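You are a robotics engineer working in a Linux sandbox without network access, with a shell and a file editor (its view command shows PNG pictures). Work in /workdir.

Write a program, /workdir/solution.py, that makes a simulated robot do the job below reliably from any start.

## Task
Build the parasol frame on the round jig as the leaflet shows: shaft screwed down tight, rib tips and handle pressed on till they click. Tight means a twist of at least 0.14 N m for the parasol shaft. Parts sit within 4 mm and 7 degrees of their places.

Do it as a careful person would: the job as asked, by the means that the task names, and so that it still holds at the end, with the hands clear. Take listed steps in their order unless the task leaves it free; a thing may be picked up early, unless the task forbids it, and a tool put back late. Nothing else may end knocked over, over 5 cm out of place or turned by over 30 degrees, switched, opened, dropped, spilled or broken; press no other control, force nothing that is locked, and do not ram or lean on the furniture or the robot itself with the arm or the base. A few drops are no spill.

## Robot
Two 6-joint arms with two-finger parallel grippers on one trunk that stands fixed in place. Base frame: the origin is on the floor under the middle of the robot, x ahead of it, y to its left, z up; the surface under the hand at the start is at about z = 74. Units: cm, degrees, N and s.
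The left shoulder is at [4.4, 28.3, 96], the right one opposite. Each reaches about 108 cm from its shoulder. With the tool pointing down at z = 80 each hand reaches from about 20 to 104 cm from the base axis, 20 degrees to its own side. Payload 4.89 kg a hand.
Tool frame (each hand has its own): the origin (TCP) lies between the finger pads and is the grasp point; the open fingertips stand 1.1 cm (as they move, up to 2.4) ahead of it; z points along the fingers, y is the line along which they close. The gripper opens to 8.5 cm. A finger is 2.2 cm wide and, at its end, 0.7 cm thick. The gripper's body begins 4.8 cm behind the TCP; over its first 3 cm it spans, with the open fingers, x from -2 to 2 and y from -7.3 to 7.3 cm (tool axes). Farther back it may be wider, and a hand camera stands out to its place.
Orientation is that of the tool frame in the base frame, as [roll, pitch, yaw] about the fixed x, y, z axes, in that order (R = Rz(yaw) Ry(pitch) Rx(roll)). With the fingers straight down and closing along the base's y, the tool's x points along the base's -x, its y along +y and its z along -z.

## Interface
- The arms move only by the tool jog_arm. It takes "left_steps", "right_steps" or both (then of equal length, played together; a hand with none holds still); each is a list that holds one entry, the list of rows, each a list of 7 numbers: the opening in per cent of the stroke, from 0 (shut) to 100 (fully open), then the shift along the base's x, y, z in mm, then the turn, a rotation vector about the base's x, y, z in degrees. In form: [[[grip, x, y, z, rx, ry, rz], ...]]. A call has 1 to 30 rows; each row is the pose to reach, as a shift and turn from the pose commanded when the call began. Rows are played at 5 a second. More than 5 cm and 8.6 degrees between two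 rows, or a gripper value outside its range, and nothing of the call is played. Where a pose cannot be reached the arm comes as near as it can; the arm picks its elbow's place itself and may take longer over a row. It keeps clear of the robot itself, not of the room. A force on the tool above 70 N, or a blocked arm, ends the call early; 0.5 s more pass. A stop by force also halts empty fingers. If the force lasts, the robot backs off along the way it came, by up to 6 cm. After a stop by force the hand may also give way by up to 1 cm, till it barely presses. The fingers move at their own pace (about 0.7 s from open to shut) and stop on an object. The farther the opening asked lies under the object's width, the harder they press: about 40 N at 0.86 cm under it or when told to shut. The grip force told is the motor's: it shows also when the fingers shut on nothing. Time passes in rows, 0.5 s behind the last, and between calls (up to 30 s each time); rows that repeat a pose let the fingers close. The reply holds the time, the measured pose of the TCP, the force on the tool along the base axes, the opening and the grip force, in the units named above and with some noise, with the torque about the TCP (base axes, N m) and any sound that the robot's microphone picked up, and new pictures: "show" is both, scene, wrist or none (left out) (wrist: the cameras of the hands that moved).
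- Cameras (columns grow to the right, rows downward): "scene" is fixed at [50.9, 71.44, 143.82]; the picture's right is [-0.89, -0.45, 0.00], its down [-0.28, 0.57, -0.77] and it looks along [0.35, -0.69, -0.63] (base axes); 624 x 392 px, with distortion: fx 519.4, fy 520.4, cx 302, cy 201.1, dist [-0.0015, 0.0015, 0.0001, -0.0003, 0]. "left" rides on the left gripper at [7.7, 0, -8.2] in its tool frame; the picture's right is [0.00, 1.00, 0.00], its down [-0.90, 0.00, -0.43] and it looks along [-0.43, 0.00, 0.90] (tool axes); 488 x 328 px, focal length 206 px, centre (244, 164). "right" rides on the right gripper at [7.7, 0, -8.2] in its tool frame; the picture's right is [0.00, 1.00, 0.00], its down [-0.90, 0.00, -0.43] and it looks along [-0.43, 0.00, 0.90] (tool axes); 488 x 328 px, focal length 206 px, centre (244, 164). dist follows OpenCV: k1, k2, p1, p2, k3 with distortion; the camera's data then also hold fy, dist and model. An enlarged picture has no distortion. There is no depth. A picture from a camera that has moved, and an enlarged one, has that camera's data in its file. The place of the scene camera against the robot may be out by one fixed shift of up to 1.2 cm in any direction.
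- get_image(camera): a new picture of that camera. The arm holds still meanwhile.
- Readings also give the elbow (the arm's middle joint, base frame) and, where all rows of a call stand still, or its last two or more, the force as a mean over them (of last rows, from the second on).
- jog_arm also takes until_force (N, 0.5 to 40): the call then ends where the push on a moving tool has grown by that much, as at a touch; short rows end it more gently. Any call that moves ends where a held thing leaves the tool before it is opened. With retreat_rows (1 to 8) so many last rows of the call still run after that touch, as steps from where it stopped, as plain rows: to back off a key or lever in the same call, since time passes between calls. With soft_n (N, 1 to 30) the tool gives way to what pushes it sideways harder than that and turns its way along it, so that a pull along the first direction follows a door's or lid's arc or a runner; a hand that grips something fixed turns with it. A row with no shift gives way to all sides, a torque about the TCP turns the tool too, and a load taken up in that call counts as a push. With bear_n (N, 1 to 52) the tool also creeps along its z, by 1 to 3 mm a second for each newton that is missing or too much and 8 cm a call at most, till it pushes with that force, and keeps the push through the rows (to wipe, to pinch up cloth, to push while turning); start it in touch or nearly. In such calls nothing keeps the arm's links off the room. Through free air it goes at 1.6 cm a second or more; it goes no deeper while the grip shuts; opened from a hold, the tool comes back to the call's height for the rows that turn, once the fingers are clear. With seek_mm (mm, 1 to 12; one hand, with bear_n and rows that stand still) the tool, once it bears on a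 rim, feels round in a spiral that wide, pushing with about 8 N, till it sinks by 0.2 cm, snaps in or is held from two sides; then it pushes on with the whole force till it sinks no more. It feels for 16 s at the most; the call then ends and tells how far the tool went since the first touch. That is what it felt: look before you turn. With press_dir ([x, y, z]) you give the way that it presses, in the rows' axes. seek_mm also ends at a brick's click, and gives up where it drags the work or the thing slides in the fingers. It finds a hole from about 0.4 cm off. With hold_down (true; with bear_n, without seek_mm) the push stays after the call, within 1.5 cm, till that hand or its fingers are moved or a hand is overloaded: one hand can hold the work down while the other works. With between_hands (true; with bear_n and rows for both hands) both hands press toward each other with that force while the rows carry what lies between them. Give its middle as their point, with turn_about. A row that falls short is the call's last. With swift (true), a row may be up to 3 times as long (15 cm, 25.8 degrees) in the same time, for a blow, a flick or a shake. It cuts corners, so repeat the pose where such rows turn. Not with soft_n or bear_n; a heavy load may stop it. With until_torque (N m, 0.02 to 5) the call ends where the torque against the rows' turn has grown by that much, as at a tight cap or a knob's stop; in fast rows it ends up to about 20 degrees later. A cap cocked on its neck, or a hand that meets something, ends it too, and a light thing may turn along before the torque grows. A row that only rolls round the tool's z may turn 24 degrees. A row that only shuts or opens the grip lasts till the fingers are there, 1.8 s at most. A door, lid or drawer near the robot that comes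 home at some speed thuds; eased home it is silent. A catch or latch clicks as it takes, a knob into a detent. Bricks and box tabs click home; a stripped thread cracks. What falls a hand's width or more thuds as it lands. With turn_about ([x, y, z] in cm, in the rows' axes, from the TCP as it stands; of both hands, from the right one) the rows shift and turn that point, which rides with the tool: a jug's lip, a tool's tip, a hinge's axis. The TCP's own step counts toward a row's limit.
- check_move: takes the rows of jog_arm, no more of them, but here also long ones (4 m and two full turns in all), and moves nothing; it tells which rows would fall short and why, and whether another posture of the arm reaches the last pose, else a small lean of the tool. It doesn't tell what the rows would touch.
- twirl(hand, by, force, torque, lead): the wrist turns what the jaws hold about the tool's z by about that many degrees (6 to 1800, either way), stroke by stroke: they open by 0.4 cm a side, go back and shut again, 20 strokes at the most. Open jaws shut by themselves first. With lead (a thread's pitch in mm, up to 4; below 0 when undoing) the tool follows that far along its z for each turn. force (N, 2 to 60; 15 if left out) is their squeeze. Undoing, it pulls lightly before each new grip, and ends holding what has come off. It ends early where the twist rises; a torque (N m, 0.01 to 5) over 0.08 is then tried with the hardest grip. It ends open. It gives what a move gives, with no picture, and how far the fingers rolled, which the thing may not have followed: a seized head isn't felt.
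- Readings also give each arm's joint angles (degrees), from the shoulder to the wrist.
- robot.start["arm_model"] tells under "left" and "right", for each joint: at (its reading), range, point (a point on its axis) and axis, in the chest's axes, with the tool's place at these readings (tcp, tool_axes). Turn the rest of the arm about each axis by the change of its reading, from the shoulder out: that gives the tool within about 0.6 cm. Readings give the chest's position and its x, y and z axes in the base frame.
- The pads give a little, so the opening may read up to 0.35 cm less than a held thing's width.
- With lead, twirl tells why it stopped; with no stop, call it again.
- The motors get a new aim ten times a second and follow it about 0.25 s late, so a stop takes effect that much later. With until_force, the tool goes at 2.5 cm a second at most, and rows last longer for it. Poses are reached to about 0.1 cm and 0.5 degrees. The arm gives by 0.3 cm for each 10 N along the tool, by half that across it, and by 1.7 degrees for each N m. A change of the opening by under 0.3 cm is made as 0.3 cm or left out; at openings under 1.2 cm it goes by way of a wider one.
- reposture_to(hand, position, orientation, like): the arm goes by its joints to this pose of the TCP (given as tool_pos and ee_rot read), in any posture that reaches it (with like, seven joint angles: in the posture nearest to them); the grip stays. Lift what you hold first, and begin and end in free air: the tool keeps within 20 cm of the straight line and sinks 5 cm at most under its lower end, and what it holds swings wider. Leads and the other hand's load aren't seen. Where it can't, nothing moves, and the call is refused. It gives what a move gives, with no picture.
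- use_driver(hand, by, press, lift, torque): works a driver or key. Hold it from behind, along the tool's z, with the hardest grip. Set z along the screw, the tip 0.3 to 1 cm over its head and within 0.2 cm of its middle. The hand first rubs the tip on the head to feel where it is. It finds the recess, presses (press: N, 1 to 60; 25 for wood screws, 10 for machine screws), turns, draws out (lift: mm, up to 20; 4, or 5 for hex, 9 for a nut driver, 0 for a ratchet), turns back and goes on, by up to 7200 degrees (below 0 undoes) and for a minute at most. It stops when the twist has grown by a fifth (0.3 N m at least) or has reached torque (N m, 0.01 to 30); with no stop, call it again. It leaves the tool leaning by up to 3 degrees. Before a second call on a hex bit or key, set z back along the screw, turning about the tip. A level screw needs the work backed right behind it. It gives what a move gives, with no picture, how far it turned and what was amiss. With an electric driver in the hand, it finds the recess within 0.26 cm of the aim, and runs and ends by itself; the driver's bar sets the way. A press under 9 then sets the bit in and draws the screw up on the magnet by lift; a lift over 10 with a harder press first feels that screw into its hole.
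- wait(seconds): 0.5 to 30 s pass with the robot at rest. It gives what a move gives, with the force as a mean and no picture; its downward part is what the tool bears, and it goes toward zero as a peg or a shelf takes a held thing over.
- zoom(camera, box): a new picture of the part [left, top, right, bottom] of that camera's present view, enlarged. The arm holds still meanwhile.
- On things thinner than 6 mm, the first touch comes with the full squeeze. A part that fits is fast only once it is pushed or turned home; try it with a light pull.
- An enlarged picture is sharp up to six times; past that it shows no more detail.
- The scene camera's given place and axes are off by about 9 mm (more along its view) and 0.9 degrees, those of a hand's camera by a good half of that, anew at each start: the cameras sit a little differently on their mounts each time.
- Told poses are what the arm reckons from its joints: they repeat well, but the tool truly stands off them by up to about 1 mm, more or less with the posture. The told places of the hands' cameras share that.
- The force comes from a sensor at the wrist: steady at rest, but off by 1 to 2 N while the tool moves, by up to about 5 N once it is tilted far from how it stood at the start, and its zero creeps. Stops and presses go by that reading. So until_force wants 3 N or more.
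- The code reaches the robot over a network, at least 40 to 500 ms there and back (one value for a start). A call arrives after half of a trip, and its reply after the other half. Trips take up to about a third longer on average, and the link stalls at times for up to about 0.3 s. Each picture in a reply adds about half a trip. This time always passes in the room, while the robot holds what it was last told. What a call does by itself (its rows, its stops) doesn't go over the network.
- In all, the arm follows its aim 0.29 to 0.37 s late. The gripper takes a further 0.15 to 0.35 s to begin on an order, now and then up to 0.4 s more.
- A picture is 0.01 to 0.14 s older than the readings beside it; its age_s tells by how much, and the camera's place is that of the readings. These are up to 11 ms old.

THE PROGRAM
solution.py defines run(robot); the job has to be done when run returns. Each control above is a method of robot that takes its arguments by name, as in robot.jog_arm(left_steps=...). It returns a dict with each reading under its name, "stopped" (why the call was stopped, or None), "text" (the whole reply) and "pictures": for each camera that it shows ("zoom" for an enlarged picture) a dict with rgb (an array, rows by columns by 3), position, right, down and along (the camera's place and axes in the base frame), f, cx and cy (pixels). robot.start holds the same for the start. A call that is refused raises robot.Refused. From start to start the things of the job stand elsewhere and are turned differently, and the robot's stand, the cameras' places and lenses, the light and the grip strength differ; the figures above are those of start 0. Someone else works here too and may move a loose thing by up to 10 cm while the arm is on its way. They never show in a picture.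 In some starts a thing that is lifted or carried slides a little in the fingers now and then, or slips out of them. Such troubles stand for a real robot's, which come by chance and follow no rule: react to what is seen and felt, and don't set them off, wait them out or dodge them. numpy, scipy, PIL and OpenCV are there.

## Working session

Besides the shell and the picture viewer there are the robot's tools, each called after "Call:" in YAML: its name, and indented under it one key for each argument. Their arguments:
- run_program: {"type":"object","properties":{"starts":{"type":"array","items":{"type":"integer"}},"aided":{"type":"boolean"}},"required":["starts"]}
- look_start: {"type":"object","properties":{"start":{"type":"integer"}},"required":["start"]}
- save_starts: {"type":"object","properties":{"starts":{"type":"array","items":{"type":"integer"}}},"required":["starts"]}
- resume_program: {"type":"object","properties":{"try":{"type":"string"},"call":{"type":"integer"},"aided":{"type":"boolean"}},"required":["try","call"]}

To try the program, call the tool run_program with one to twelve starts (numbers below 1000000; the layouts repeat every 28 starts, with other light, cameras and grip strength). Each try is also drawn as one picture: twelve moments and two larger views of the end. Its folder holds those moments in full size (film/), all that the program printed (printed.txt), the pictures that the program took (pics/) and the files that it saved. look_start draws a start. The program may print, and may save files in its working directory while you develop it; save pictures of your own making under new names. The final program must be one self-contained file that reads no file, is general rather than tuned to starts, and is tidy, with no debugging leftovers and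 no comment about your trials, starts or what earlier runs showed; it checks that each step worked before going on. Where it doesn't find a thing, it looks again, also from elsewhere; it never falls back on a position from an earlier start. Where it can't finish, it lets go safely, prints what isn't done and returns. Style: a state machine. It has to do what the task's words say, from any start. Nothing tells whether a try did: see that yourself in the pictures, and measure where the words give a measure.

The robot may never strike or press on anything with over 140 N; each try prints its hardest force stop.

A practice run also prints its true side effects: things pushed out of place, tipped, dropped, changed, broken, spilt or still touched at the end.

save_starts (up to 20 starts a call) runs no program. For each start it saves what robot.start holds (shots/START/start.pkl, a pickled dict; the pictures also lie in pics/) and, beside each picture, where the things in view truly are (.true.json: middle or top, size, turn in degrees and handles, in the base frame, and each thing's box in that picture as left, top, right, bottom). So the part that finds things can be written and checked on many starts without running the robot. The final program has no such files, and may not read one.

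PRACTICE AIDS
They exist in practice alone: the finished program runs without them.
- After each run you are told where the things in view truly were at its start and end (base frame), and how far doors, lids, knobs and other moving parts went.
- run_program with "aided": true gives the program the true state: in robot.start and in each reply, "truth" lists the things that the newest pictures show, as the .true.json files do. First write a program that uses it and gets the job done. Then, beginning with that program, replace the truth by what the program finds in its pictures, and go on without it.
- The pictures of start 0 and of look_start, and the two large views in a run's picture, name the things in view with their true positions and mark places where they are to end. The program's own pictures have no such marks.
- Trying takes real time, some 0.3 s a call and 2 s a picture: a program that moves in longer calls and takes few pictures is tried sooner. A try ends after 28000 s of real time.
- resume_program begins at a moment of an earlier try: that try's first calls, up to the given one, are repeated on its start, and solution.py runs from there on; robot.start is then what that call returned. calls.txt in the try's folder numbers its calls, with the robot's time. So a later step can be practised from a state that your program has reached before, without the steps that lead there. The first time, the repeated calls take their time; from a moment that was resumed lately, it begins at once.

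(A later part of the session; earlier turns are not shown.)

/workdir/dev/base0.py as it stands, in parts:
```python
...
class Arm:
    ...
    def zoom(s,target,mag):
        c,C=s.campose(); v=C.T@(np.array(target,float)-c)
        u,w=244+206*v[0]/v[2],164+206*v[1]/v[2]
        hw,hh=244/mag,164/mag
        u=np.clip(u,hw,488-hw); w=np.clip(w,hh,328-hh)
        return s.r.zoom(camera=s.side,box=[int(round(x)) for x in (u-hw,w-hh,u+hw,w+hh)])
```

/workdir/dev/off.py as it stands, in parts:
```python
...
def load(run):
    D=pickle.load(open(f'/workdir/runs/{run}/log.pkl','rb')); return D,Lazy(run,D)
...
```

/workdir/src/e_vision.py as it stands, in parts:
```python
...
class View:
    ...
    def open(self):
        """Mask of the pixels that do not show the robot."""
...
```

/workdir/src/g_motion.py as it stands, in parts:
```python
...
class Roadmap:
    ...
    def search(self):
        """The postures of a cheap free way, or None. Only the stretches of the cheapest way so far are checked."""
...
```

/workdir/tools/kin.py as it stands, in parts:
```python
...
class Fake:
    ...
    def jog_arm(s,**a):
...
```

```bash
cd /workdir && cat src/d_parts.py
```

```text
# ---------------------------------------------------------------- models of the things

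ROUND = 15
PAD_MIDDLE = ((0, 1.1, 0), (0, 0.7, 0.3), (0, 0.33, 0.8))
PAD_SIDES = tuple((side * aside, depth, cost) for side in (-1, 1)
                  for aside, depth, cost in ((0.55, 0.5, 1.2), (0.35, 0.24, 1.5), (0.6, 0.16, 2.0), (0.85, 0.22, 3.0)))
PAD_EDGE = ((0, 0.16, 2.0), (-0.98, 0.11, 3.0), (0.98, 0.11, 3.0))


class Station(NamedTuple):
    """A place to grip: the pads close along its y, and the untilted tool points along its -z.

    `pad_points` tell where it may lie on the pads, as (aside from their middle line, behind their ends, cost).
    """
    pose: np.ndarray
    width: float
    cost: float = 0.0
    squeeze: float = 1.0
    tilts: range = range(-180, 180, 10)
    pad_points: tuple = PAD_MIDDLE + PAD_SIDES


@dataclass(eq=False)
class Kind:
    """Solids for keeping clear, and convex pieces by material for seeing.

    A part's origin lies at the end that goes in first, and it is fitted along its -z. It looks the same after a turn
    of `symmetry` about z, and much the same after any of the `lookalikes`. On a flat top it can rest with any of the
    `leanings` about x. Once fitted, it may still shift along and turn about its axes by `wobble`.
    A holder's first solid is its flat top, and its `berths` are the poses of the parts that it is made to hold.
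    """
    name: str
    solids: list
    shapes: dict
    stations: list = field(default_factory=list)
    berths: dict = field(default_factory=dict)
    symmetry: int = ROUND
    lookalikes: tuple = ()
    leanings: tuple = (0,)
    wobble: tuple = (0.02, 0.02, 0.02, 0, 0, 0)
    detail: int = 90

    @cached_property
    def balls(self):
        return balls(self.solids)

    @cached_property
    def points(self):
        return np.vstack([piece for pieces in self.shapes.values() for piece in pieces])

    @cached_property
    def middle(self):
        return (self.points.min(0) + self.points.max(0)) / 2

    @cached_property
    def radius(self):
        return norm(self.points - self.middle, axis=1).max()

    @cached_property
    def spins(self):
        return turn(Z, np.arange(0, 360, self.symmetry))

    def spun_like(self, pose, other):
        """Of the poses that are the same for this kind, the one nearest to another."""
        poses = pose @ self.spins
        return poses[norm(difference(poses, other)[1], axis=1).argmin()]

    def rests(self, leaning, step):
        """Poses in which it rests with its middle over the origin, turned in steps about the vertical."""
        pose = turn(X, leaning)
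        x, y, _ = apply(pose, self.middle)
        pose = shift(-x, -y, -apply(pose, self.points)[:, 2].min() if leaning else 0) @ pose
        return turn(Z, np.arange(0, 360 if leaning % 180 else self.symmetry, step)) @ pose


def either_way(*stations):
    return [station._replace(pose=station.pose @ turn(Z, angle)) for station in stations for angle in (0, 180)]


def wooden(name, solids, **more):
    return Kind(name, solids, {wood: [vertices(solid) for solid in solids]}, **more)


CROWN_RIM = np.array([(r * np.cos(a), r * np.sin(a), z) for r in (2.0, 2.6) for z in (2.8, 3.37)
                      for a in np.linspace(0.28 / r, np.pi / 3 - 0.28 / r, 7)])
CROWN = Kind("crown", [drum(0.8, 0, 1.8), drum(2.6, 1.8, 3.4), drum(0.3, 3.4, 5.6)],
             {red: lathe((2.6, 1.82), (2.6, 2.8)) + list(apply(turn(Z, 60 * np.arange(6)), CROWN_RIM))
              + [apply(turn(Z, 30), lathe((0.8, 0.03), (0.8, 1.9), count=6)[0])]},
             [Station(shift(z=2.6) @ turn(Z, angle), 5.2) for angle in (10, 30, 50)],
             symmetry=60, lookalikes=tuple(turn(Z, np.arange(6, 60, 6))), leanings=(0, 43, 136),
             wobble=(0.05, 0.05, 0.03, 0.4, 0.4, 2), detail=160)

RIB_PIN = np.array([1.68, 3.85])
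RIB_LINE = np.array([(1.42, 4.675), (3.6, 4.675), (8.1, 5.2), (13.0, 6.57), (17.15, 8.25)]) - RIB_PIN
RIB_END = shift(RIB_LINE[-1, 0], 0, RIB_LINE[-1, 1]) @ turn(Y, 68) @ shift(z=0.1)
RIB_CHORD = beam(RIB_LINE[0], RIB_LINE[-1], 0, 0).pose
SPIGOT = 1.33


def rib_point(radius):
    return shift(radius - RIB_PIN[0], 0, np.interp(radius - RIB_PIN[0], *RIB_LINE.T))


RIB_SIDES = [Station(rib_point(radius), 0.4, cost) for radius, cost in ((4.6, 0.3), (6.5, 0), (9, 0.4), (14, 3))]
RIB_EDGES = [Station(rib_point(radius) @ turn(Y, -slope) @ turn(X, 90), 0.52, cost, pad_points=PAD_MIDDLE + PAD_EDGE)
             for radius, slope, cost in ((15, 22, 4), (12, 16, 5), (9.5, 16, 6), (6.5, 7, 7), (4.2, 7, 7))]
RIB = Kind("rib", [beam(a, b, 0.4, 0.55) for a, b in zip(RIB_LINE, RIB_LINE[1:])] + [drum(0.2, 0, 0.6)]
           + moved(RIB_END, [drum(0.17, 0, SPIGOT)]),
           {black: [np.vstack([corners([x], (-0.2, 0.2), (z - 0.275, z + 0.275)) for x, z in ends])
                    for ends in zip(RIB_LINE, RIB_LINE[1:])]},
           either_way(*RIB_SIDES, *RIB_EDGES),
           symmetry=360, leanings=(90, -90), wobble=(0.12, 0.08, 0.03, 1, 0.3, 1.5), detail=130)
OUTER_RIB = replace(RIB, wobble=(0.15, 0.15, 0.15, 1, 1, 1.5), shapes={
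    black: RIB.shapes[black][-1:], steel: [apply(RIB_END, lathe((0.14, 0), (0.14, SPIGOT - 0.08))[0])]})
KEEPER = Kind("keeper disc", [drum(2.4, 0, 0.9)], {steel: lathe((2.38, 0.84), (2.38, 0.9))},
              [Station(shift(z=0.55), 4.8)])
SHAFT = Kind("shaft", [drum(1.0, 0, 4), drum(0.5, 4, 15)],
             {brass: lathe((1.0, 0), (1.0, 4)), mirror: lathe((0.5, 4), (0.5, 15))},
             [Station(shift(z=height), 1.0, cost) for height, cost in ((6, 0), (9.5, 0.2), (13.5, 0.5))],
             leanings=(0, 91), wobble=(0.08, 0.08, 0.05, 0.8, 0.8, 0))
RUNNER = Kind("runner", [drum(0.85, 0, 2.2), drum(1.2, 2.2, 3.2)],
              {red: lathe((0.85, 0), (0.83, 2.1), (1.16, 2.4), (1.16, 3.2))}, [Station(shift(z=2.8), 2.35)],
              leanings=(0, 82.6, 180))
HANDLE = Kind("handle", [drum(1.35, 0, 2.7), drum(1.5, 2.7, 5.5)],
              {red: [np.vstack(lathe((1.2, 0), (1.28, 0.15), (1.47, 3.6), (1.47, 4.9), (1.2, 5.5)))]},
              [Station(shift(z=4.2), 2.95)], leanings=(0, 86.8, 180))
TIP = Kind("rib tip", [drum(0.5, 0, 2.55)],
           {red: [np.vstack(lathe((0.43, 0), (0.48, 0.08), (0.45, 1.3), (0.4, 1.68))),
                  np.vstack(lathe((0.4, 1.68), (0.5, 2.0), (0.49, 2.2), (0.41, 2.4), (0.2, 2.55)))]},
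           [Station(shift(z=1.45), 1.0)] + either_way(Station(shift(z=1.275) @ turn(X, 90), 2.55, 0.5, 0.28, range(1))),
           lookalikes=(shift(z=2.55) @ turn(Y, 180),), leanings=(89.4,))

FORKS = turn(Z, 30 + 60 * np.arange(6))
FORK_SPAN = (10.78, 11.52)
FORK_PIECES = [corners(FORK_SPAN, (-0.88, 0.88), (1.2, 5.6))] + [
    np.vstack([corners(FORK_SPAN, (0.25 * s, 0.88 * s), (5.6, 6.25)), corners(FORK_SPAN, (0.62 * s, 0.88 * s), [6.9])])
    for s in (-1, 1)]
JIG = Kind("jig", [drum(13.5, 0, 1.2), drum(1.7, 1.2, 3.4)]
           + [solid for fork in FORKS for solid in moved(fork, [block(FORK_SPAN, (-0.88, 0.88), (1.2, 6.9))])],
           {blue: lathe((1.7, 1.2), (1.7, 3.4)) + [apply(fork, piece) for fork in FORKS for piece in FORK_PIECES],
            wood: lathe((13.5, 0), (13.5, 1.2), count=120)}, symmetry=60, detail=200)
RACK = wooden("rack", [block((-7.66, 4.69), (-9.2, 9.2), (0, 0.6)), block((-6.92, -6.1), (-9.15, 9.15), (0, 2.8)),
                       block((3.1, 3.9), (-9.15, 9.15), (0, 4.7))],
              berths={RIB: [shift(-8.19, 3.1 * (k - 2.5), 1.37) for k in range(6)]}, symmetry=360)
STAND = wooden("stand", [block((-7.96, 7.96), (-3, 3), (0, 2.66))],
               berths={SHAFT: [shift(x, 0, 0.4) for x in (-4.9, 4.9)]}, symmetry=180)
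TRAY = wooden("tray", [block((-2.15, 2.15), (-9.96, 9.96), (0, 0.8)), block((-0.83, 0.83), (-9.5, 9.5), (0.8, 1.2))],
              symmetry=180)
SHEET = shift(z=0.57) @ turn(Y, 30)
LEAFLET = Kind("leaflet",
               [block((-0.3, 17), (-21, 21), (0, 0.6))] + moved(SHEET, [block((-0.1, 6), (-21.2, 21.2), (0, 30))]),
               {paper: [apply(SHEET, corners((0, 0.2), (-21, 21), (0, 29.7))), corners((0, 15), (-21, 21), (0, 0.4))]},
               symmetry=360, detail=160)


def carried(kind, pose):
    """The balls that fill a thing in a pose."""
    return np.column_stack([apply(pose, kind.balls[:, :3]), kind.balls[:, 3]])


@dataclass(eq=False)
class Thing:
    """A `stray` thing does not rest on a flat top or in a holder, but lies on or against others."""
    kind: Kind
    pose: np.ndarray
    stray: bool = False

    @property
    def solids(self):
        return moved(self.pose, self.kind.solids)

    @property
    def middle(self):
        return apply(self.pose, self.kind.middle)

    @property
    def heights(self):
        return np.vstack([vertices(solid) for solid in self.solids])[:, 2]
```

```bash
cd /workdir && cp solution.py tmp/solution_dev030.py && python3 - <<'P'
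import pickle,numpy as np
D=pickle.load(open('runs/030_start81/log.pkl','rb'))
print(D['log'][77]['read']['left_tool_pos'],D['log'][77]['read']['left_ee_rot'],{k:v for k,v in D['log'][77].items() if k in('f','cx','cy')})
print(D['log'][79]['read']['left_tool_pos'],D['log'][79]['read']['left_ee_rot'])
P
cat > solution.py <<'P'
import numpy as np, cv2
def run(robot):
    def look(n):
        r=robot.zoom(camera='right',box=[200,150,420,298])
        cv2.imwrite(f'z{n}.png',r['pictures']['zoom']['rgb'][...,::-1])
        print(n,[(t.get('name'),t.get('middle')) for t in r.get('truth',[]) if 'rib' in str(t.get('name')) and 'tip' not in str(t.get('name')) or 'crown' in str(t.get('name'))])
    look(0)
    rows=[[0,-.4*s,.1*s,-22*s,0,0,0] for s in np.minimum(np.arange(1,22)/19,1)]
    r=robot.jog_arm(left_steps=[rows],until_force=5); print(r['text'][:900])
    look(1)
    r=robot.jog_arm(left_steps=[[[15,0,0,0,0,0,0]]*3]); print(r['left_tool_pos'],r['left_wrist_force'],r.get('heard'))
    look(2)
P
```

```text
[81.32, -5.64, 82.13] [-180.0, 9.5, 149.9] {'f': 733.4, 'cx': 274.3, 'cy': 386.6}
[80.67, -5.22, 84.37] [-180.0, 9.5, 150.4]
```

Call:
resume_program:
  try: "030_start81"
  call: 222
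  aided: true

```text
start 81: the program ran to its end; ended at 633 s after 5 calls; force stops 0; side effects: none; picture: runs/031_start81/film.png
truly, at the start (base frame, cm): red crown middle [93.3, -27.6, 76.8], turned 59.0 degrees; parasol rib middle [84.4, 24.1, 78.2], turned 11.0 degrees; parasol rib middle [85.0, 21.0, 78.2], turned 11.0 degrees; parasol rib middle [85.6, 18.0, 78.2], turned 11.0 degrees; parasol rib middle [86.2, 15.0, 78.2], turned 11.0 degrees; parasol rib middle [86.8, 11.9, 78.2], turned 11.0 degrees; parasol rib middle [87.5, 8.9, 78.2], turned 11.0 degrees; keeper disc middle [70.4, -9.3, 74.4], turned 123.0 degrees; red runner middle [71.2, -20.8, 75.6], turned 110.0 degrees; red rib tip middle [71.7, -31.6, 75.2], turned -60.0 degrees; red rib tip middle [73.2, -34.3, 75.2], turned -60.0 degrees; red rib tip middle [74.8, -37.0, 75.2], turned -60.0 degrees; red rib tip middle [76.3, -39.6, 75.2], turned -60.0 degrees; red rib tip middle [77.9, -42.3, 75.2], turned -60.0 degrees; red rib tip middle [79.4, -45.0, 75.2], turned -60.0 degrees; parasol shaft middle [92.1, -50.8, 81.9], turned -67.0 degrees
truly, at the end (base frame, cm): red crown middle [87.2, -9.0, 78.4], turned 31.0 degrees; parasol rib middle [78.7, -14.0, 80.7], turned -150.0 degrees; parasol rib middle [85.0, 21.0, 78.2], turned 11.0 degrees; parasol rib middle [78.7, -4.1, 80.7], turned 150.0 degrees; parasol rib middle [95.8, -13.9, 80.7], turned -30.0 degrees; parasol rib middle [86.8, 11.9, 78.2], turned 11.0 degrees; parasol rib middle [87.4, 8.9, 78.2], turned 11.0 degrees; keeper disc middle [70.4, -9.3, 74.4], turned 123.0 degrees; red rib tip middle [71.7, -31.6, 75.2], turned -60.0 degrees; red rib tip middle [76.3, -39.6, 75.2], turned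 -60.0 degrees; red rib tip middle [77.9, -42.3, 75.2], turned -60.0 degrees; red rib tip middle [79.4, -45.0, 75.2], turned -60.0 degrees; parasol shaft middle [92.1, -50.8, 81.9], turned -67.0 degrees; red handle middle [108.8, -38.9, 75.5], turned 117.0 degrees; wooden rib rest middle [84.5, 16.2, 76.3], turned 11.0 degrees; wooden tip board middle [75.5, -38.3, 74.5], turned -60.0 degrees
0 [('red crown', None), ('parasol rib', None), ('parasol rib', None), ('parasol rib', None), ('parasol rib', None), ('parasol rib', None), ('parasol rib', None)]
t: 630.8
left_tool_pos: [81.34, -5.65, 80.25]
left_ee_rot: [-180.0, 9.9, 149.9]
left_wrist_force: [-0.3, 0.3, 1.0]
left_mean force: [-0.78, 0.6, 4.83]
left_moment: [-0.03, -0.06, 0.03]
left_gripper_width: 0.41
left_grip_force: 41.3
left_joint angles: [23.4, 61.6, 0.0, 49.0, 120.4, 88.9, -6.7]
left_elbow: [40.1, 26.48, 116.2]
right_tool_pos: [70.19, -18.35, 92.17]
right_ee_rot: [-136.6, 47.1, -74.5]
right_wrist_force: [-0.5, 1.7, -0.4]
right_mean force: [-0.31, 1.9, -0.37]
right_moment: [-0.08, -0.07, -0.09]
right_gripper_width: 1.27
right_grip_force: 0.0
right_joint angles: [-7.4, 33.1, 0.0, 117.1, 190.9, 40.7, -73.9]
right_elbow: [29.07, -44.3, 131.61]
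left joints allow a turn about the tool's z of: [160.0, -180.0]
chest position: [-0.01, -0.01, 96.01]
chest axes: [[1.0, 0.0, 0.0], [0.0, 1.0, 0.0], [0.0, 0.0, 1.0]]
stopped in row 21 (left hand): the force on the tool changed by as much 
1 [('red crown', None), ('parasol rib', None), ('parasol rib', None), ('parasol rib', None), ('parasol rib', None), ('parasol rib', None), ('parasol rib', None)]
[81.35, -5.65, 80.25] [-0.1, -0.1, 0.2] None
2 [('red crown', None), ('parasol rib', None), ('parasol rib', None), ('parasol rib', None), ('parasol rib', None), ('parasol rib', None), ('parasol rib', None)]
```

```bash
cd /workdir && cat > solution.py <<'P'
import numpy as np, cv2
np.set_printoptions(precision=2,suppress=True,linewidth=200)
def run(robot):
    R=[robot.start]
    def look(n):
        r=robot.zoom(camera='right',box=[230,170,420,298])
        cv2.imwrite(f'z{n}.jpg',r['pictures']['zoom']['rgb'][...,::-1])
        if n==0: print(r['truth'][0])
        out=[]
        for t in r['truth']:
            if t['name'] in('parasol rib','red crown'):
                out.append([v for k,v in t.items() if 'middle' in k or 'turn' in k])
        return out
    def go(target,n,**o):
        d=10*(np.array(target)-R[0]['left_tool_pos'])
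        R[0]=robot.jog_arm(left_steps=[[[0,*(d*s),0,0,0] for s in np.minimum(np.arange(1,n+3)/n,1)]],**o)
        return R[0]
    first=look(0); print(first)
    top=np.array([81.30,-5.635,82.12]); rad=np.array([-.866,.5,0]); tan=np.array([.5,.866,0])
    rng=np.random.default_rng(1)
    for i in range(1,60):
        a,b=rng.uniform(-.2,.2),rng.uniform(-.08,.08)
        if i<4: a,b=0.02*i,0
        p=top+a*rad+b*tan
        go(p,1)
        r=go(p-[0,0,2.2],19,until_force=5)
        s=f"{i} rad {a:.2f} tan {b:.2f} z {r['left_tool_pos'][2]} mean {r.get('left_mean force')} {r.get('heard')} {str(r['stopped'])[:18]}"
        go(p,4)
        now=look(i)
        print(s,[n for n in now if n not in first])
        if not any(abs(n[0][0]-95.8)<.6 for n in now): break
P
```

```text
(no output)
```

Call:
resume_program:
  try: "030_start81"
  call: 222
  aided: true

```text
start 81: the program crashed; ended at 634 s after 5 calls; force stops 0; side effects: pf rib2 is still touched; picture: runs/032_start81/film.png
truly, at the start (base frame, cm): red crown middle [93.3, -27.6, 76.8], turned 59.0 degrees; parasol rib middle [84.4, 24.1, 78.2], turned 11.0 degrees; parasol rib middle [85.0, 21.0, 78.2], turned 11.0 degrees; parasol rib middle [85.6, 18.0, 78.2], turned 11.0 degrees; parasol rib middle [86.2, 15.0, 78.2], turned 11.0 degrees; parasol rib middle [86.8, 11.9, 78.2], turned 11.0 degrees; parasol rib middle [87.5, 8.9, 78.2], turned 11.0 degrees; keeper disc middle [70.4, -9.3, 74.4], turned 123.0 degrees; red runner middle [71.2, -20.8, 75.6], turned 110.0 degrees; red rib tip middle [71.7, -31.6, 75.2], turned -60.0 degrees; red rib tip middle [73.2, -34.3, 75.2], turned -60.0 degrees; red rib tip middle [74.8, -37.0, 75.2], turned -60.0 degrees; red rib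 tip middle [76.3, -39.6, 75.2], turned -60.0 degrees; red rib tip middle [77.9, -42.3, 75.2], turned -60.0 degrees; red rib tip middle [79.4, -45.0, 75.2], turned -60.0 degrees; parasol shaft middle [92.1, -50.8, 81.9], turned -67.0 degrees
truly, at the end (base frame, cm): red crown middle [87.2, -9.0, 78.4], turned 31.0 degrees; parasol rib middle [78.7, -14.0, 80.7], turned -150.0 degrees; parasol rib middle [85.0, 21.0, 78.2], turned 11.0 degrees; parasol rib middle [78.6, -4.1, 82.6], turned 150.0 degrees; parasol rib middle [95.8, -13.9, 80.7], turned -30.0 degrees; parasol rib middle [86.8, 11.9, 78.2], turned 11.0 degrees; parasol rib middle [87.4, 8.9, 78.2], turned 11.0 degrees; keeper disc middle [70.4, -9.3, 74.4], turned 123.0 degrees; red runner middle [71.2, -20.8, 75.6], turned 110.0 degrees; red rib tip middle [76.3, -39.6, 75.2], turned -60.0 degrees; red rib tip middle [77.9, -42.3, 75.2], turned -60.0 degrees; red rib tip middle [79.4, -45.0, 75.2], turned -60.0 degrees; parasol shaft middle [92.1, -50.8, 81.9], turned -67.0 degrees; red handle middle [108.8, -38.9, 75.5], turned 117.0 degrees; wooden rib rest middle [84.5, 16.2, 76.3], turned 11.0 degrees; wooden tip board middle [75.5, -38.3, 74.5], turned -60.0 degrees
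{'name': 'red crown', 'centre': [87.2, -9.0, 78.4], 'size': [5.2, 5.2, 5.6], 'yaw': 31.0, 'tilt': 0, 'foot_top_z': [75.6, 81.2]}
[[], [], [], [], [], [], []]
1 rad 0.02 tan 0.00 z 80.26 mean None None stopped in row 20  []
Traceback (most recent call last):
  File "solution.py", line 31, in run
    if not any(abs(n[0][0]-95.8)<.6 for n in now): break
           ~~~^^^^^^^^^^^^^^^^^^^^^^^^^^^^^^^^^^^
  File "solution.py", line 31, in <genexpr>
    if not any(abs(n[0][0]-95.8)<.6 for n in now): break
                   ~^^^
IndexError: list index out of range
```

```bash
cd /workdir && sed -i "s/out.append(\[v for k,v in t.items() if 'middle' in k or 'turn' in k\])/out.append([t['centre'],t['yaw'],t['tilt']])/; s/r.get('left_mean force')/r['text'].split('left_mean force')[-1][:24]/" solution.py
```

```text
(no output)
```

Call:
resume_program:
  try: "030_start81"
  call: 222
  aided: true

```text
start 81: the program ran to its end; ended at 1083 s after 237 calls; force stops 0; side effects: pf rib2 is still touched; picture: runs/033_start81/film.png
truly, at the start (base frame, cm): red crown middle [93.3, -27.6, 76.8], turned 59.0 degrees; parasol rib middle [84.4, 24.1, 78.2], turned 11.0 degrees; parasol rib middle [85.0, 21.0, 78.2], turned 11.0 degrees; parasol rib middle [85.6, 18.0, 78.2], turned 11.0 degrees; parasol rib middle [86.2, 15.0, 78.2], turned 11.0 degrees; parasol rib middle [86.8, 11.9, 78.2], turned 11.0 degrees; parasol rib middle [87.5, 8.9, 78.2], turned 11.0 degrees; keeper disc middle [70.4, -9.3, 74.4], turned 123.0 degrees; red runner middle [71.2, -20.8, 75.6], turned 110.0 degrees; red rib tip middle [71.7, -31.6, 75.2], turned -60.0 degrees; red rib tip middle [73.2, -34.3, 75.2], turned -60.0 degrees; red rib tip middle [74.8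, -37.0, 75.2], turned -60.0 degrees; red rib tip middle [76.3, -39.6, 75.2], turned -60.0 degrees; red rib tip middle [77.9, -42.3, 75.2], turned -60.0 degrees; red rib tip middle [79.4, -45.0, 75.2], turned -60.0 degrees; parasol shaft middle [92.1, -50.8, 81.9], turned -67.0 degrees
truly, at the end (base frame, cm): red crown middle [87.2, -9.0, 78.4], turned 30.0 degrees; parasol rib middle [78.7, -13.9, 80.7], turned -150.0 degrees; parasol rib middle [85.0, 21.0, 78.2], turned 11.0 degrees; parasol rib middle [78.6, -4.1, 82.6], turned 150.0 degrees; parasol rib middle [95.8, -13.9, 80.7], turned -30.0 degrees; parasol rib middle [86.8, 11.9, 78.2], turned 11.0 degrees; parasol rib middle [87.4, 8.9, 78.2], turned 11.0 degrees; keeper disc middle [70.4, -9.3, 74.4], turned 123.0 degrees; red runner middle [71.2, -20.8, 75.6], turned 110.0 degrees; red rib tip middle [76.3, -39.6, 75.2], turned -60.0 degrees; red rib tip middle [77.9, -42.3, 75.2], turned -60.0 degrees; red rib tip middle [79.4, -45.0, 75.2], turned -60.0 degrees; parasol shaft middle [92.1, -50.8, 81.9], turned -67.0 degrees; red handle middle [108.8, -38.9, 75.5], turned 117.0 degrees; wooden rib rest middle [84.5, 16.2, 76.3], turned 11.0 degrees; wooden tip board middle [75.5, -38.3, 74.5], turned -60.0 degrees
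.6], 150.0, 68]]
44 rad 0.13 tan -0.05 z 80.27 mean t: 964.4
left_tool_pos:  None stopped in row 19  [[[78.7, -13.9, 80.7], -150.0, 68], [[78.5, -4.1, 82.6], 150.0, 68]]
45 rad -0.05 tan -0.03 z 80.23 mean : [-0.99, 0.6, 4.74]
lef None stopped in row 21  [[[78.7, -13.9, 80.7], -150.0, 68], [[78.7, -4.1, 82.5], 150.0, 68]]
46 rad 0.08 tan -0.05 z 80.26 mean : [-0.06, -0.03, 5.27]
l None stopped in row 21  [[[78.7, -13.9, 80.7], -150.0, 68], [[78.5, -4.0, 82.6], 150.0, 68]]
47 rad -0.04 tan -0.08 z 80.23 mean : [-1.23, 0.35, 5.52]
le None stopped in row 21  [[[78.7, -13.9, 80.7], -150.0, 68], [[78.7, -4.2, 82.6], 150.0, 68]]
48 rad -0.10 tan -0.01 z 80.24 mean t: 996.4
left_tool_pos:  None stopped in row 20  [[[78.7, -13.9, 80.7], -150.0, 68], [[78.7, -4.1, 82.5], 150.0, 68]]
49 rad -0.16 tan 0.02 z 80.83 mean t: 1003.4
left_tool_pos: None stopped in row 15  [[[78.7, -13.9, 80.7], -150.0, 68], [[78.8, -4.1, 82.5], 150.0, 69]]
50 rad -0.05 tan 0.04 z 80.74 mean t: 1010.5
left_tool_pos: None stopped in row 16  [[[78.7, -13.9, 80.7], -150.0, 68], [[78.7, -4.1, 82.5], 150.0, 68]]
51 rad 0.06 tan -0.01 z 80.29 mean t: 1018.5
left_tool_pos: None stopped in row 20  [[[78.7, -13.9, 80.7], -150.0, 68], [[78.6, -4.0, 82.5], 150.0, 68]]
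52 rad 0.15 tan 0.02 z 80.26 mean t: 1026.4
left_tool_pos: None stopped in row 20  [[[78.7, -13.9, 80.7], -150.0, 68], [[78.5, -4.0, 82.5], 150.0, 68]]
53 rad 0.12 tan -0.03 z 80.31 mean t: 1034.3
left_tool_pos: None stopped in row 20  [[[78.7, -13.9, 80.7], -150.0, 68], [[78.5, -4.0, 82.5], 150.0, 68]]
54 rad 0.02 tan -0.05 z 80.25 mean : [-0.95, 0.19, 5.04]
le None stopped in row 21  [[[78.7, -13.9, 80.7], -150.0, 68], [[78.6, -4.1, 82.5], 150.0, 68]]
55 rad 0.20 tan -0.04 z 80.28 mean t: 1050.2
left_tool_pos: None stopped in row 20  [[[78.7, -13.9, 80.7], -150.0, 68], [[78.4, -4.0, 82.6], 150.0, 68]]
56 rad -0.10 tan -0.07 z 80.81 mean t: 1057.1
left_tool_pos: None stopped in row 15  [[[78.7, -13.9, 80.7], -150.0, 68], [[78.7, -4.2, 82.6], 150.0, 68]]
57 rad -0.10 tan 0.04 z 80.23 mean t: 1064.9
left_tool_pos: None stopped in row 20  [[[78.7, -13.9, 80.7], -150.0, 68], [[78.8, -4.1, 82.6], 150.0, 68]]
58 rad 0.08 tan -0.06 z 80.24 mean t: 1072.9
left_tool_pos: None stopped in row 20  [[[78.7, -13.9, 80.7], -150.0, 68], [[78.5, -4.0, 82.6], 150.0, 68]]
59 rad -0.05 tan -0.01 z 80.24 mean : [0.44, -1.4, 4.6]
left None stopped in row 21  [[[87.2, -9.0, 78.4], 30.0, 0], [[78.7, -13.9, 80.7], -150.0, 68], [[78.6, -4.1, 82.6], 150.0, 68]]
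```

```bash
cd /workdir && python3 - <<'P'
import re
t=open('runs/033_start81/printed.txt').read()
rows=re.findall(r'(\d+) rad (\S+) tan (\S+) z (\S+) mean .*?\n.*?row (\d+) +(.*)',t)
for r in sorted(rows,key=lambda r:float(r[1])):
    print(r[:4], '95.' in r[5] and re.search(r'\[\[9[56]\.[^\]]*\][^\]]*\]',r[5]).group(0), '87.' in r[5] and re.search(r'\[\[87\.[^\]]*\][^\]]*\]',r[5]).group(0))
P
grep -l "rib is not in sight" runs/0[12]*/printed.txt runs/030*/printed.txt
```

```text
('19', '-0.18', '0.00', '80.82') False [[87.2, -9.0, 78.4], 30.0, 0]
('49', '-0.16', '0.02', '80.83') False False
('9', '-0.15', '-0.02', '80.25') False [[87.2, -9.0, 78.4], 30.0, 0]
('15', '-0.14', '0.08', '81.36') False [[87.2, -9.0, 78.4], 30.0, 0]
('25', '-0.14', '0.05', '80.87') False [[87.2, -9.0, 78.4], 30.0, 0]
('36', '-0.14', '-0.00', '80.84') False [[87.2, -9.0, 78.4], 30.0, 0]
('10', '-0.12', '-0.04', '80.81') False [[87.2, -9.0, 78.4], 30.0, 0]
('27', '-0.12', '0.05', '80.84') False [[87.2, -9.0, 78.4], 30.0, 0]
('28', '-0.12', '-0.07', '81.22') False [[87.2, -9.0, 78.4], 30.0, 0]
('34', '-0.11', '0.02', '81.28') False False
('48', '-0.10', '-0.01', '80.24') False False
('56', '-0.10', '-0.07', '80.81') False False
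('57', '-0.10', '0.04', '80.23') False False
('31', '-0.09', '-0.08', '80.24') False False
('8', '-0.08', '-0.01', '80.26') False [[87.2, -9.0, 78.4], 30.0, 0]
('7', '-0.07', '0.05', '80.23') False [[87.2, -9.0, 78.4], 30.0, 0]
('45', '-0.05', '-0.03', '80.23') False False
('50', '-0.05', '0.04', '80.74') False False
('59', '-0.05', '-0.01', '80.24') False [[87.2, -9.0, 78.4], 30.0, 0]
('47', '-0.04', '-0.08', '80.23') False False
('20', '-0.02', '-0.07', '80.24') False False
('12', '-0.01', '0.08', '80.24') False [[87.2, -9.0, 78.4], 30.0, 0]
('24', '0.00', '0.04', '80.25') False [[87.2, -9.0, 78.4], 30.0, 0]
('16', '0.01', '-0.06', '80.26') False [[87.2, -9.0, 78.4], 30.0, 0]
('1', '0.02', '0.00', '80.26') False False
('5', '0.02', '-0.08', '80.26') False False
('14', '0.02', '-0.04', '80.25') False [[87.2, -9.0, 78.4], 30.0, 0]
('54', '0.02', '-0.05', '80.25') False False
('2', '0.04', '0.00', '80.27') False False
('22', '0.04', '-0.04', '80.25') False [[87.2, -9.0, 78.4], 30.0, 0]
('38', '0.04', '-0.08', '80.24') False False
('17', '0.05', '0.04', '80.28') False [[87.2, -9.0, 78.4], 30.0, 0]
('18', '0.05', '0.07', '80.26') False [[87.2, -9.0, 78.4], 29.0, 0]
('3', '0.06', '0.00', '80.27') False False
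('21', '0.06', '0.06', '80.28') False [[87.2, -9.0, 78.4], 30.0, 0]
('32', '0.06', '0.04', '80.26') False False
('41', '0.06', '-0.04', '80.26') False False
('51', '0.06', '-0.01', '80.29') False False
('26', '0.07', '0.05', '80.26') False [[87.2, -9.0, 78.4], 30.0, 0]
('39', '0.07', '0.07', '80.25') False False
('46', '0.08', '-0.05', '80.26') False False
('58', '0.08', '-0.06', '80.24') False False
('6', '0.10', '0.01', '80.28') False False
('11', '0.10', '-0.04', '80.32') False False
('42', '0.11', '-0.05', '80.26') False False
('35', '0.12', '0.07', '80.26') False [[87.2, -9.0, 78.4], 30.0, 0]
('53', '0.12', '-0.03', '80.31') False False
('4', '0.13', '-0.01', '80.27') False [[87.2, -9.0, 78.4], 30.0, 0]
('33', '0.13', '-0.03', '80.29') False False
('40', '0.13', '0.06', '80.29') False [[87.2, -9.0, 78.4], 30.0, 0]
('43', '0.13', '-0.07', '80.26') False False
('44', '0.13', '-0.05', '80.27') False False
('23', '0.14', '0.00', '80.27') False False
('29', '0.14', '0.06', '80.29') False [[87.2, -9.0, 78.4], 30.0, 0]
('30', '0.15', '-0.00', '80.29') False [[87.2, -9.0, 78.4], 30.0, 0]
('52', '0.15', '0.02', '80.26') False False
('37', '0.16', '-0.01', '80.31') False False
('13', '0.18', '0.04', '80.29') False [[87.2, -9.0, 78.4], 30.0, 0]
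('55', '0.20', '-0.04', '80.28') False False
runs/020_start59/printed.txt
runs/020_start60/printed.txt
runs/021_start88/printed.txt
runs/022_start88/printed.txt
runs/028_start75/printed.txt
runs/030_start81/printed.txt
```

```bash
cd /workdir && cat > solution.py <<'P'
import numpy as np, cv2
def run(robot):
    print(robot.start['text'][:200], robot.start['text'][-400:])
    r=robot.get_image(camera='right')
    cv2.imwrite('z.png',r['pictures']['right']['rgb'][...,::-1])
    print([(t['centre'],t['yaw'],t['tilt']) for t in r['truth'] if t['name'] in('parasol rib','red crown')])
P
```

```text
(no output)
```

Call:
resume_program:
  try: "030_start81"
  call: 223
  aided: true

```text
start 81: the program ran to its end; ended at 631 s after 1 calls; force stops 0; side effects: pf rib2 is still touched; picture: runs/034_start81/film.png
truly, at the start (base frame, cm): red crown middle [93.3, -27.6, 76.8], turned 59.0 degrees; parasol rib middle [84.4, 24.1, 78.2], turned 11.0 degrees; parasol rib middle [85.0, 21.0, 78.2], turned 11.0 degrees; parasol rib middle [85.6, 18.0, 78.2], turned 11.0 degrees; parasol rib middle [86.2, 15.0, 78.2], turned 11.0 degrees; parasol rib middle [86.8, 11.9, 78.2], turned 11.0 degrees; parasol rib middle [87.5, 8.9, 78.2], turned 11.0 degrees; keeper disc middle [70.4, -9.3, 74.4], turned 123.0 degrees; red runner middle [71.2, -20.8, 75.6], turned 110.0 degrees; red rib tip middle [71.7, -31.6, 75.2], turned -60.0 degrees; red rib tip middle [73.2, -34.3, 75.2], turned -60.0 degrees; red rib tip middle [74.8, -37.0, 75.2], turned -60.0 degrees; red rib tip middle [76.3, -39.6, 75.2], turned -60.0 degrees; red rib tip middle [77.9, -42.3, 75.2], turned -60.0 degrees; red rib tip middle [79.4, -45.0, 75.2], turned -60.0 degrees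; parasol shaft middle [92.1, -50.8, 81.9], turned -67.0 degrees
truly, at the end (base frame, cm): red crown middle [87.1, -9.0, 78.5], turned 31.0 degrees; parasol rib middle [78.7, -14.0, 80.7], turned -150.0 degrees; parasol rib middle [85.0, 21.0, 78.2], turned 11.0 degrees; parasol rib middle [78.6, -4.1, 80.7], turned 150.0 degrees; parasol rib middle [95.9, -13.9, 80.7], turned -30.0 degrees; parasol rib middle [86.8, 11.9, 78.2], turned 11.0 degrees; parasol rib middle [87.4, 8.9, 78.2], turned 11.0 degrees; keeper disc middle [70.4, -9.3, 74.4], turned 123.0 degrees; red runner middle [71.2, -20.8, 75.6], turned 110.0 degrees; red rib tip middle [71.7, -31.6, 75.2], turned -60.0 degrees; red rib tip middle [76.3, -39.6, 75.2], turned -60.0 degrees; red rib tip middle [77.9, -42.3, 75.2], turned -60.0 degrees; red rib tip middle [79.4, -45.0, 75.2], turned -60.0 degrees; parasol shaft middle [92.1, -50.8, 81.9], turned -67.0 degrees; red handle middle [108.8, -38.9, 75.5], turned 117.0 degrees; wooden rib rest middle [84.5, 16.2, 76.3], turned 11.0 degrees
t: 631.2
left_tool_pos: [81.28, -5.65, 80.27]
left_ee_rot: [-180.0, 9.5, 150.4]
left_wrist_force: [0.5, 0.7, 1.8]
left_moment: [-0.08, 0.02, 0.01]
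left_gripper_width: 0.41
left_grip_force: 41.4
left_j 3.1, 0.0, 117.1, 190.9, 40.7, -73.9]
right_elbow: [29.09, -44.3, 131.61]
left joints allow a turn about the tool's z of: [170.0, -180.0]
chest position: [-0.01, -0.01, 96.01]
chest axes: [[1.0, 0.0, 0.0], [0.0, 1.0, 0.0], [0.0, 0.0, 1.0]]
stopped in row 20 (left hand): the force on the tool changed by as much as was asked; the commanded pose now lies on the row's line, as far along as the tool got
[([87.2, -9.0, 78.4], 30.0, 2), ([78.7, -14.0, 80.7], -150.0, 68), ([85.0, 21.0, 78.2], 11.0, 68), ([78.6, -4.1, 80.7], 150.0, 68), ([95.9, -13.9, 80.7], -30.0, 69), ([86.8, 11.9, 78.2], 11.0, 68), ([87.4, 8.9, 78.2], 11.0, 68)]
```

Call:
resume_program:
  try: "030_start81"
  call: 224
  aided: true

```text
start 81: the program ran to its end; ended at 633 s after 1 calls; force stops 0; side effects: none; picture: runs/035_start81/film.png
truly, at the start (base frame, cm): red crown middle [93.3, -27.6, 76.8], turned 59.0 degrees; parasol rib middle [84.4, 24.1, 78.2], turned 11.0 degrees; parasol rib middle [85.0, 21.0, 78.2], turned 11.0 degrees; parasol rib middle [85.6, 18.0, 78.2], turned 11.0 degrees; parasol rib middle [86.2, 15.0, 78.2], turned 11.0 degrees; parasol rib middle [86.8, 11.9, 78.2], turned 11.0 degrees; parasol rib middle [87.5, 8.9, 78.2], turned 11.0 degrees; keeper disc middle [70.4, -9.3, 74.4], turned 123.0 degrees; red runner middle [71.2, -20.8, 75.6], turned 110.0 degrees; red rib tip middle [71.7, -31.6, 75.2], turned -60.0 degrees; red rib tip middle [73.2, -34.3, 75.2], turned -60.0 degrees; red rib tip middle [74.8, -37.0, 75.2], turned -60.0 degrees; red rib tip middle [76.3, -39.6, 75.2], turned -60.0 degrees; red rib tip middle [77.9, -42.3, 75.2], turned -60.0 degrees; red rib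 tip middle [79.4, -45.0, 75.2], turned -60.0 degrees; parasol shaft middle [92.1, -50.8, 81.9], turned -67.0 degrees
truly, at the end (base frame, cm): red crown middle [87.2, -9.0, 78.4], turned 30.0 degrees; parasol rib middle [78.7, -14.0, 80.7], turned -150.0 degrees; parasol rib middle [85.0, 21.0, 78.2], turned 11.0 degrees; parasol rib middle [78.6, -4.1, 80.7], turned 150.0 degrees; parasol rib middle [100.4, -18.2, 78.5], turned 131.0 degrees; parasol rib middle [86.8, 11.9, 78.2], turned 11.0 degrees; parasol rib middle [87.4, 8.9, 78.2], turned 11.0 degrees; keeper disc middle [70.4, -9.3, 74.4], turned 123.0 degrees; red runner middle [71.2, -20.8, 75.6], turned 110.0 degrees; red rib tip middle [71.7, -31.6, 75.2], turned -60.0 degrees; red rib tip middle [76.3, -39.6, 75.2], turned -60.0 degrees; red rib tip middle [77.9, -42.3, 75.2], turned -60.0 degrees; red rib tip middle [79.4, -45.0, 75.2], turned -60.0 degrees; parasol shaft middle [92.1, -50.8, 81.9], turned -67.0 degrees; red handle middle [108.8, -38.9, 75.5], turned 117.0 degrees; wooden rib rest middle [84.5, 16.2, 76.3], turned 11.0 degrees
t: 632.7
left_tool_pos: [81.28, -5.64, 80.26]
left_ee_rot: [-180.0, 9.5, 150.4]
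left_wrist_force: [0.2, 0.1, 0.4]
left_mean force: [0.25, 0.4, 0.61]
left_moment: [0.0, 0.01, 0.02]
left_gripper_width:  1.9, -0.2]
right_mean force: [-0.34, 1.91, -0.37]
right_moment: [-0.11, -0.03, -0.09]
right_gripper_width: 1.27
right_grip_force: 0.0
right_joint angles: [-7.4, 33.1, 0.0, 117.1, 190.9, 40.7, -73.9]
right_elbow: [29.07, -44.3, 131.61]
left joints allow a turn about the tool's z of: [170.0, -180.0]
chest position: [-0.01, -0.01, 96.01]
chest axes: [[1.0, 0.0, 0.0], [0.0, 1.0, 0.0], [0.0, 0.0, 1.0]]
[([87.2, -9.0, 78.4], 30.0, 0), ([78.7, -14.0, 80.7], -150.0, 68), ([85.0, 21.0, 78.2], 11.0, 68), ([78.6, -4.1, 80.7], 150.0, 68), ([100.4, -18.2, 78.5], 131.0, 111), ([86.8, 11.9, 78.2], 11.0, 68), ([87.4, 8.9, 78.2], 11.0, 68)]
```

```bash
cd /workdir && cat > tmp/flip.py <<'P'
import numpy as np, cv2
from scipy.spatial.transform import Rotation as Ro
np.set_printoptions(precision=2,suppress=True,linewidth=200)
def run(robot):
    R=[robot.start]
    def look():
        r=robot.zoom(camera='right',box=[230,170,420,298])
        c=[t for t in r['truth'] if t['name']=='red crown'][0]
        ribs=[t for t in r['truth'] if t['name']=='parasol rib' and t['centre'][1]<0]
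        return c['tilt'],[t['tilt'] for t in ribs]
    def full():
        r=robot.get_image(camera='right')
        c=[t for t in r['truth'] if t['name']=='red crown'][0]
        return c['tilt'],[t['tilt'] for t in r['truth'] if t['name']=='parasol rib' and t['centre'][1]<0]
    def go(target,eul,n,g=0,**o):
        d=10*(np.array(target)-R[0]['left_tool_pos'])
        w=(Ro.from_euler('xyz',eul,True)*Ro.from_euler('xyz',R[0]['left_ee_rot'],True).inv()).as_rotvec(True)
        R[0]=robot.jog_arm(left_steps=[[[g,*(d*s),*(w*s)] for s in np.minimum(np.arange(1,n+3)/n,1)]],**o)
        return R[0]
    rad=np.array([-.866,.5,0]); tan=np.array([.5,.866,0]); Z=np.array([0,0,1.])
    rng=np.random.default_rng(SEED)
    here=lambda:(np.array(R[0]['left_tool_pos']),np.array(R[0]['left_ee_rot']))
    home=np.array([81.30,-5.635,80.25]); e0=np.array([180,9.8,150.])
    for i in range(N):
        s=''
        if i:
            a,b=rng.normal(0,.05),rng.normal(0,.03); e=e0+rng.normal(0,[.2,.5,.3])
            p=home+a*rad+b*tan
            go(home+Z,e0,2); go(p+Z,e,1)
            r=go(p+LOW*Z,e,11,until_force=5)
            s=f"rad {a:.2f} tan {b:.2f} e {e-e0} z {r['left_tool_pos'][2]} F {r['left_wrist_force']} {bool(r['stopped'])} {full()}"
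        if EASE and R[0]['stopped']: p,e=here(); go(p+EASE*Z,e,4)
        if here()[0][2]>80.7: print(i,s,'caught'); continue
        go(*here(),1,15)
        go(home,e0,1,15)
        now=full(); print(i,s,now)
        if len(now[1])<3 or max(now[1])>75: break
        go(home,e0,1,0)
P
(cat tmp/flip.py; echo "SEED=1;N=45;LOW=-.3;EASE=0.12") > solution.py
```

```text
(no output)
```

Call:
resume_program:
  try: "030_start81"
  call: 223
  aided: true

```text
start 81: the program ran to its end; ended at 1077 s after 324 calls; force stops 0; side effects: pf rib2 is still touched; picture: runs/036_start81/film.png
truly, at the start (base frame, cm): red crown middle [93.3, -27.6, 76.8], turned 59.0 degrees; parasol rib middle [84.4, 24.1, 78.2], turned 11.0 degrees; parasol rib middle [85.0, 21.0, 78.2], turned 11.0 degrees; parasol rib middle [85.6, 18.0, 78.2], turned 11.0 degrees; parasol rib middle [86.2, 15.0, 78.2], turned 11.0 degrees; parasol rib middle [86.8, 11.9, 78.2], turned 11.0 degrees; parasol rib middle [87.5, 8.9, 78.2], turned 11.0 degrees; keeper disc middle [70.4, -9.3, 74.4], turned 123.0 degrees; red runner middle [71.2, -20.8, 75.6], turned 110.0 degrees; red rib tip middle [71.7, -31.6, 75.2], turned -60.0 degrees; red rib tip middle [73.2, -34.3, 75.2], turned -60.0 degrees; red rib tip middle [74.8, -37.0, 75.2], turned -60.0 degrees; red rib tip middle [76.3, -39.6, 75.2], turned -60.0 degrees; red rib tip middle [77.9, -42.3, 75.2], turned -60.0 degrees; red rib tip middle [79.4, -45.0, 75.2], turned -60.0 degrees; parasol shaft middle [92.1, -50.8, 81.9], turned -67.0 degrees
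truly, at the end (base frame, cm): red crown middle [87.2, -9.0, 78.4], turned 30.0 degrees; parasol rib middle [78.7, -13.9, 80.7], turned -150.0 degrees; parasol rib middle [85.0, 21.0, 78.2], turned 11.0 degrees; parasol rib middle [78.8, -4.2, 81.4], turned 150.0 degrees; parasol rib middle [95.7, -13.9, 80.7], turned -30.0 degrees; parasol rib middle [86.8, 11.9, 78.2], turned 11.0 degrees; parasol rib middle [87.4, 8.9, 78.2], turned 11.0 degrees; keeper disc middle [70.4, -9.3, 74.4], turned 123.0 degrees; red runner middle [71.2, -20.8, 75.6], turned 110.0 degrees; red rib tip middle [76.3, -39.6, 75.2], turned -60.0 degrees; red rib tip middle [77.9, -42.3, 75.2], turned -60.0 degrees; red rib tip middle [79.4, -45.0, 75.2], turned -60.0 degrees; parasol shaft middle [92.1, -50.8, 81.9], turned -67.0 degrees; red handle middle [108.8, -38.9, 75.5], turned 117.0 degrees; wooden rib rest middle [84.5, 16.2, 76.3], turned 11.0 degrees; wooden tip board middle [75.5, -38.3, 74.5], turned -60.0 degrees
8]) caught
22 rad 0.02 tan -0.03 e [-0.3   0.88 -0.03] z 81.25 F [-1.0, 0.1, 0.7] True (0, [68, 69, 68]) caught
23 rad -0.03 tan 0.00 e [-0.04  0.43  0.01] z 81.31 F [-3.2, 1.0, 1.6] True (1, [69, 69, 68]) caught
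24 rad 0.00 tan -0.02 e [ 0.09 -0.52  0.2 ] z 80.87 F [-0.9, -0.2, 1.6] True (0, [68, 68, 68]) caught
25 rad 0.08 tan -0.05 e [-0.49  0.31  0.76] z 80.29 F [0.8, 0.5, 1.1] True (0, [68, 69, 68]) (0, [68, 68, 68])
26 rad -0.05 tan -0.04 e [ 0.12 -0.42 -0.15] z 80.28 F [-0.3, 0.0, 0.4] True (0, [68, 68, 68]) (0, [68, 68, 68])
27 rad -0.02 tan 0.02 e [-0.08  0.14 -0.05] z 80.3 F [0.4, 0.0, 1.4] True (0, [68, 69, 68]) (0, [68, 68, 68])
28 rad -0.04 tan -0.01 e [-0.19  0.   -0.34] z 80.82 F [-0.5, 0.4, 1.8] True (0, [68, 69, 68]) caught
29 rad -0.05 tan 0.04 e [-0.01 -0.03  0.15] z 80.83 F [-0.8, 0.6, 1.3] True (0, [68, 69, 68]) caught
30 rad -0.02 tan -0.01 e [ 0.09  0.14 -0.35] z 81.16 F [-0.6, 0.2, -0.5] True (0, [69, 70, 68]) caught
31 rad 0.04 tan -0.02 e [-0.21 -0.45 -0.12] z 80.24 F [-0.3, -0.1, 0.5] True (0, [68, 68, 68]) (0, [68, 68, 68])
32 rad 0.08 tan -0.04 e [ 0.03 -1.07 -0.  ] z 80.26 F [-0.3, 0.7, 0.6] True (0, [68, 68, 68]) (0, [68, 68, 68])
33 rad 0.04 tan -0.01 e [-0.13  0.12  0.21] z 80.22 F [0.4, -0.2, 1.0] True (0, [68, 68, 68]) (0, [68, 68, 68])
34 rad 0.03 tan 0.06 e [ 0.04 -0.3  -0.04] z 80.25 F [0.4, -0.4, 0.6] True (0, [68, 68, 68]) (0, [68, 68, 68])
35 rad -0.00 tan 0.00 e [-0.01  0.09 -0.5 ] z 80.3 F [0.3, -0.2, 0.7] True (0, [68, 69, 68]) (0, [68, 68, 68])
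36 rad 0.04 tan -0.02 e [-0.23  0.32  0.4 ] z 80.32 F [0.4, 0.1, 0.9] True (0, [68, 69, 68]) (0, [68, 68, 68])
37 rad 0.02 tan 0.00 e [-0.19  1.44  0.26] z 80.29 F [0.2, -0.4, 1.2] True (0, [68, 69, 68]) (0, [68, 68, 68])
38 rad -0.06 tan -0.02 e [ 0.02 -0.78  0.05] z 80.25 F [-0.1, -0.2, 0.3] True (0, [68, 68, 68]) (0, [68, 68, 68])
39 rad -0.02 tan 0.04 e [ 0.19 -1.36  0.01] z 80.28 F [-0.1, 0.4, 0.7] True (0, [68, 68, 68]) (0, [68, 68, 68])
40 rad -0.08 tan 0.03 e [ 0.03  0.27 -0.32] z 80.82 F [-0.2, 0.1, 0.1] True (0, [68, 69, 68]) caught
41 rad 0.09 tan 0.06 e [-0.21  0.19 -0.2 ] z 80.32 F [0.7, -0.2, 1.1] True (0, [68, 68, 68]) (0, [68, 68, 68])
42 rad -0.00 tan -0.04 e [ 0.37 -0.48 -0.09] z 80.27 F [0.1, 0.1, 0.2] True (0, [68, 68, 68]) (0, [68, 68, 68])
43 rad 0.03 tan -0.02 e [-0.05 -0.28 -0.04] z 80.23 F [0.0, 1.0, 3.1] False (0, [68, 68, 68]) (0, [68, 68, 68])
44 rad -0.06 tan -0.01 e [-0.04 -0.17  0.02] z 80.81 F [-0.3, 0.4, 0.6] True (0, [68, 68, 68]) caught
```

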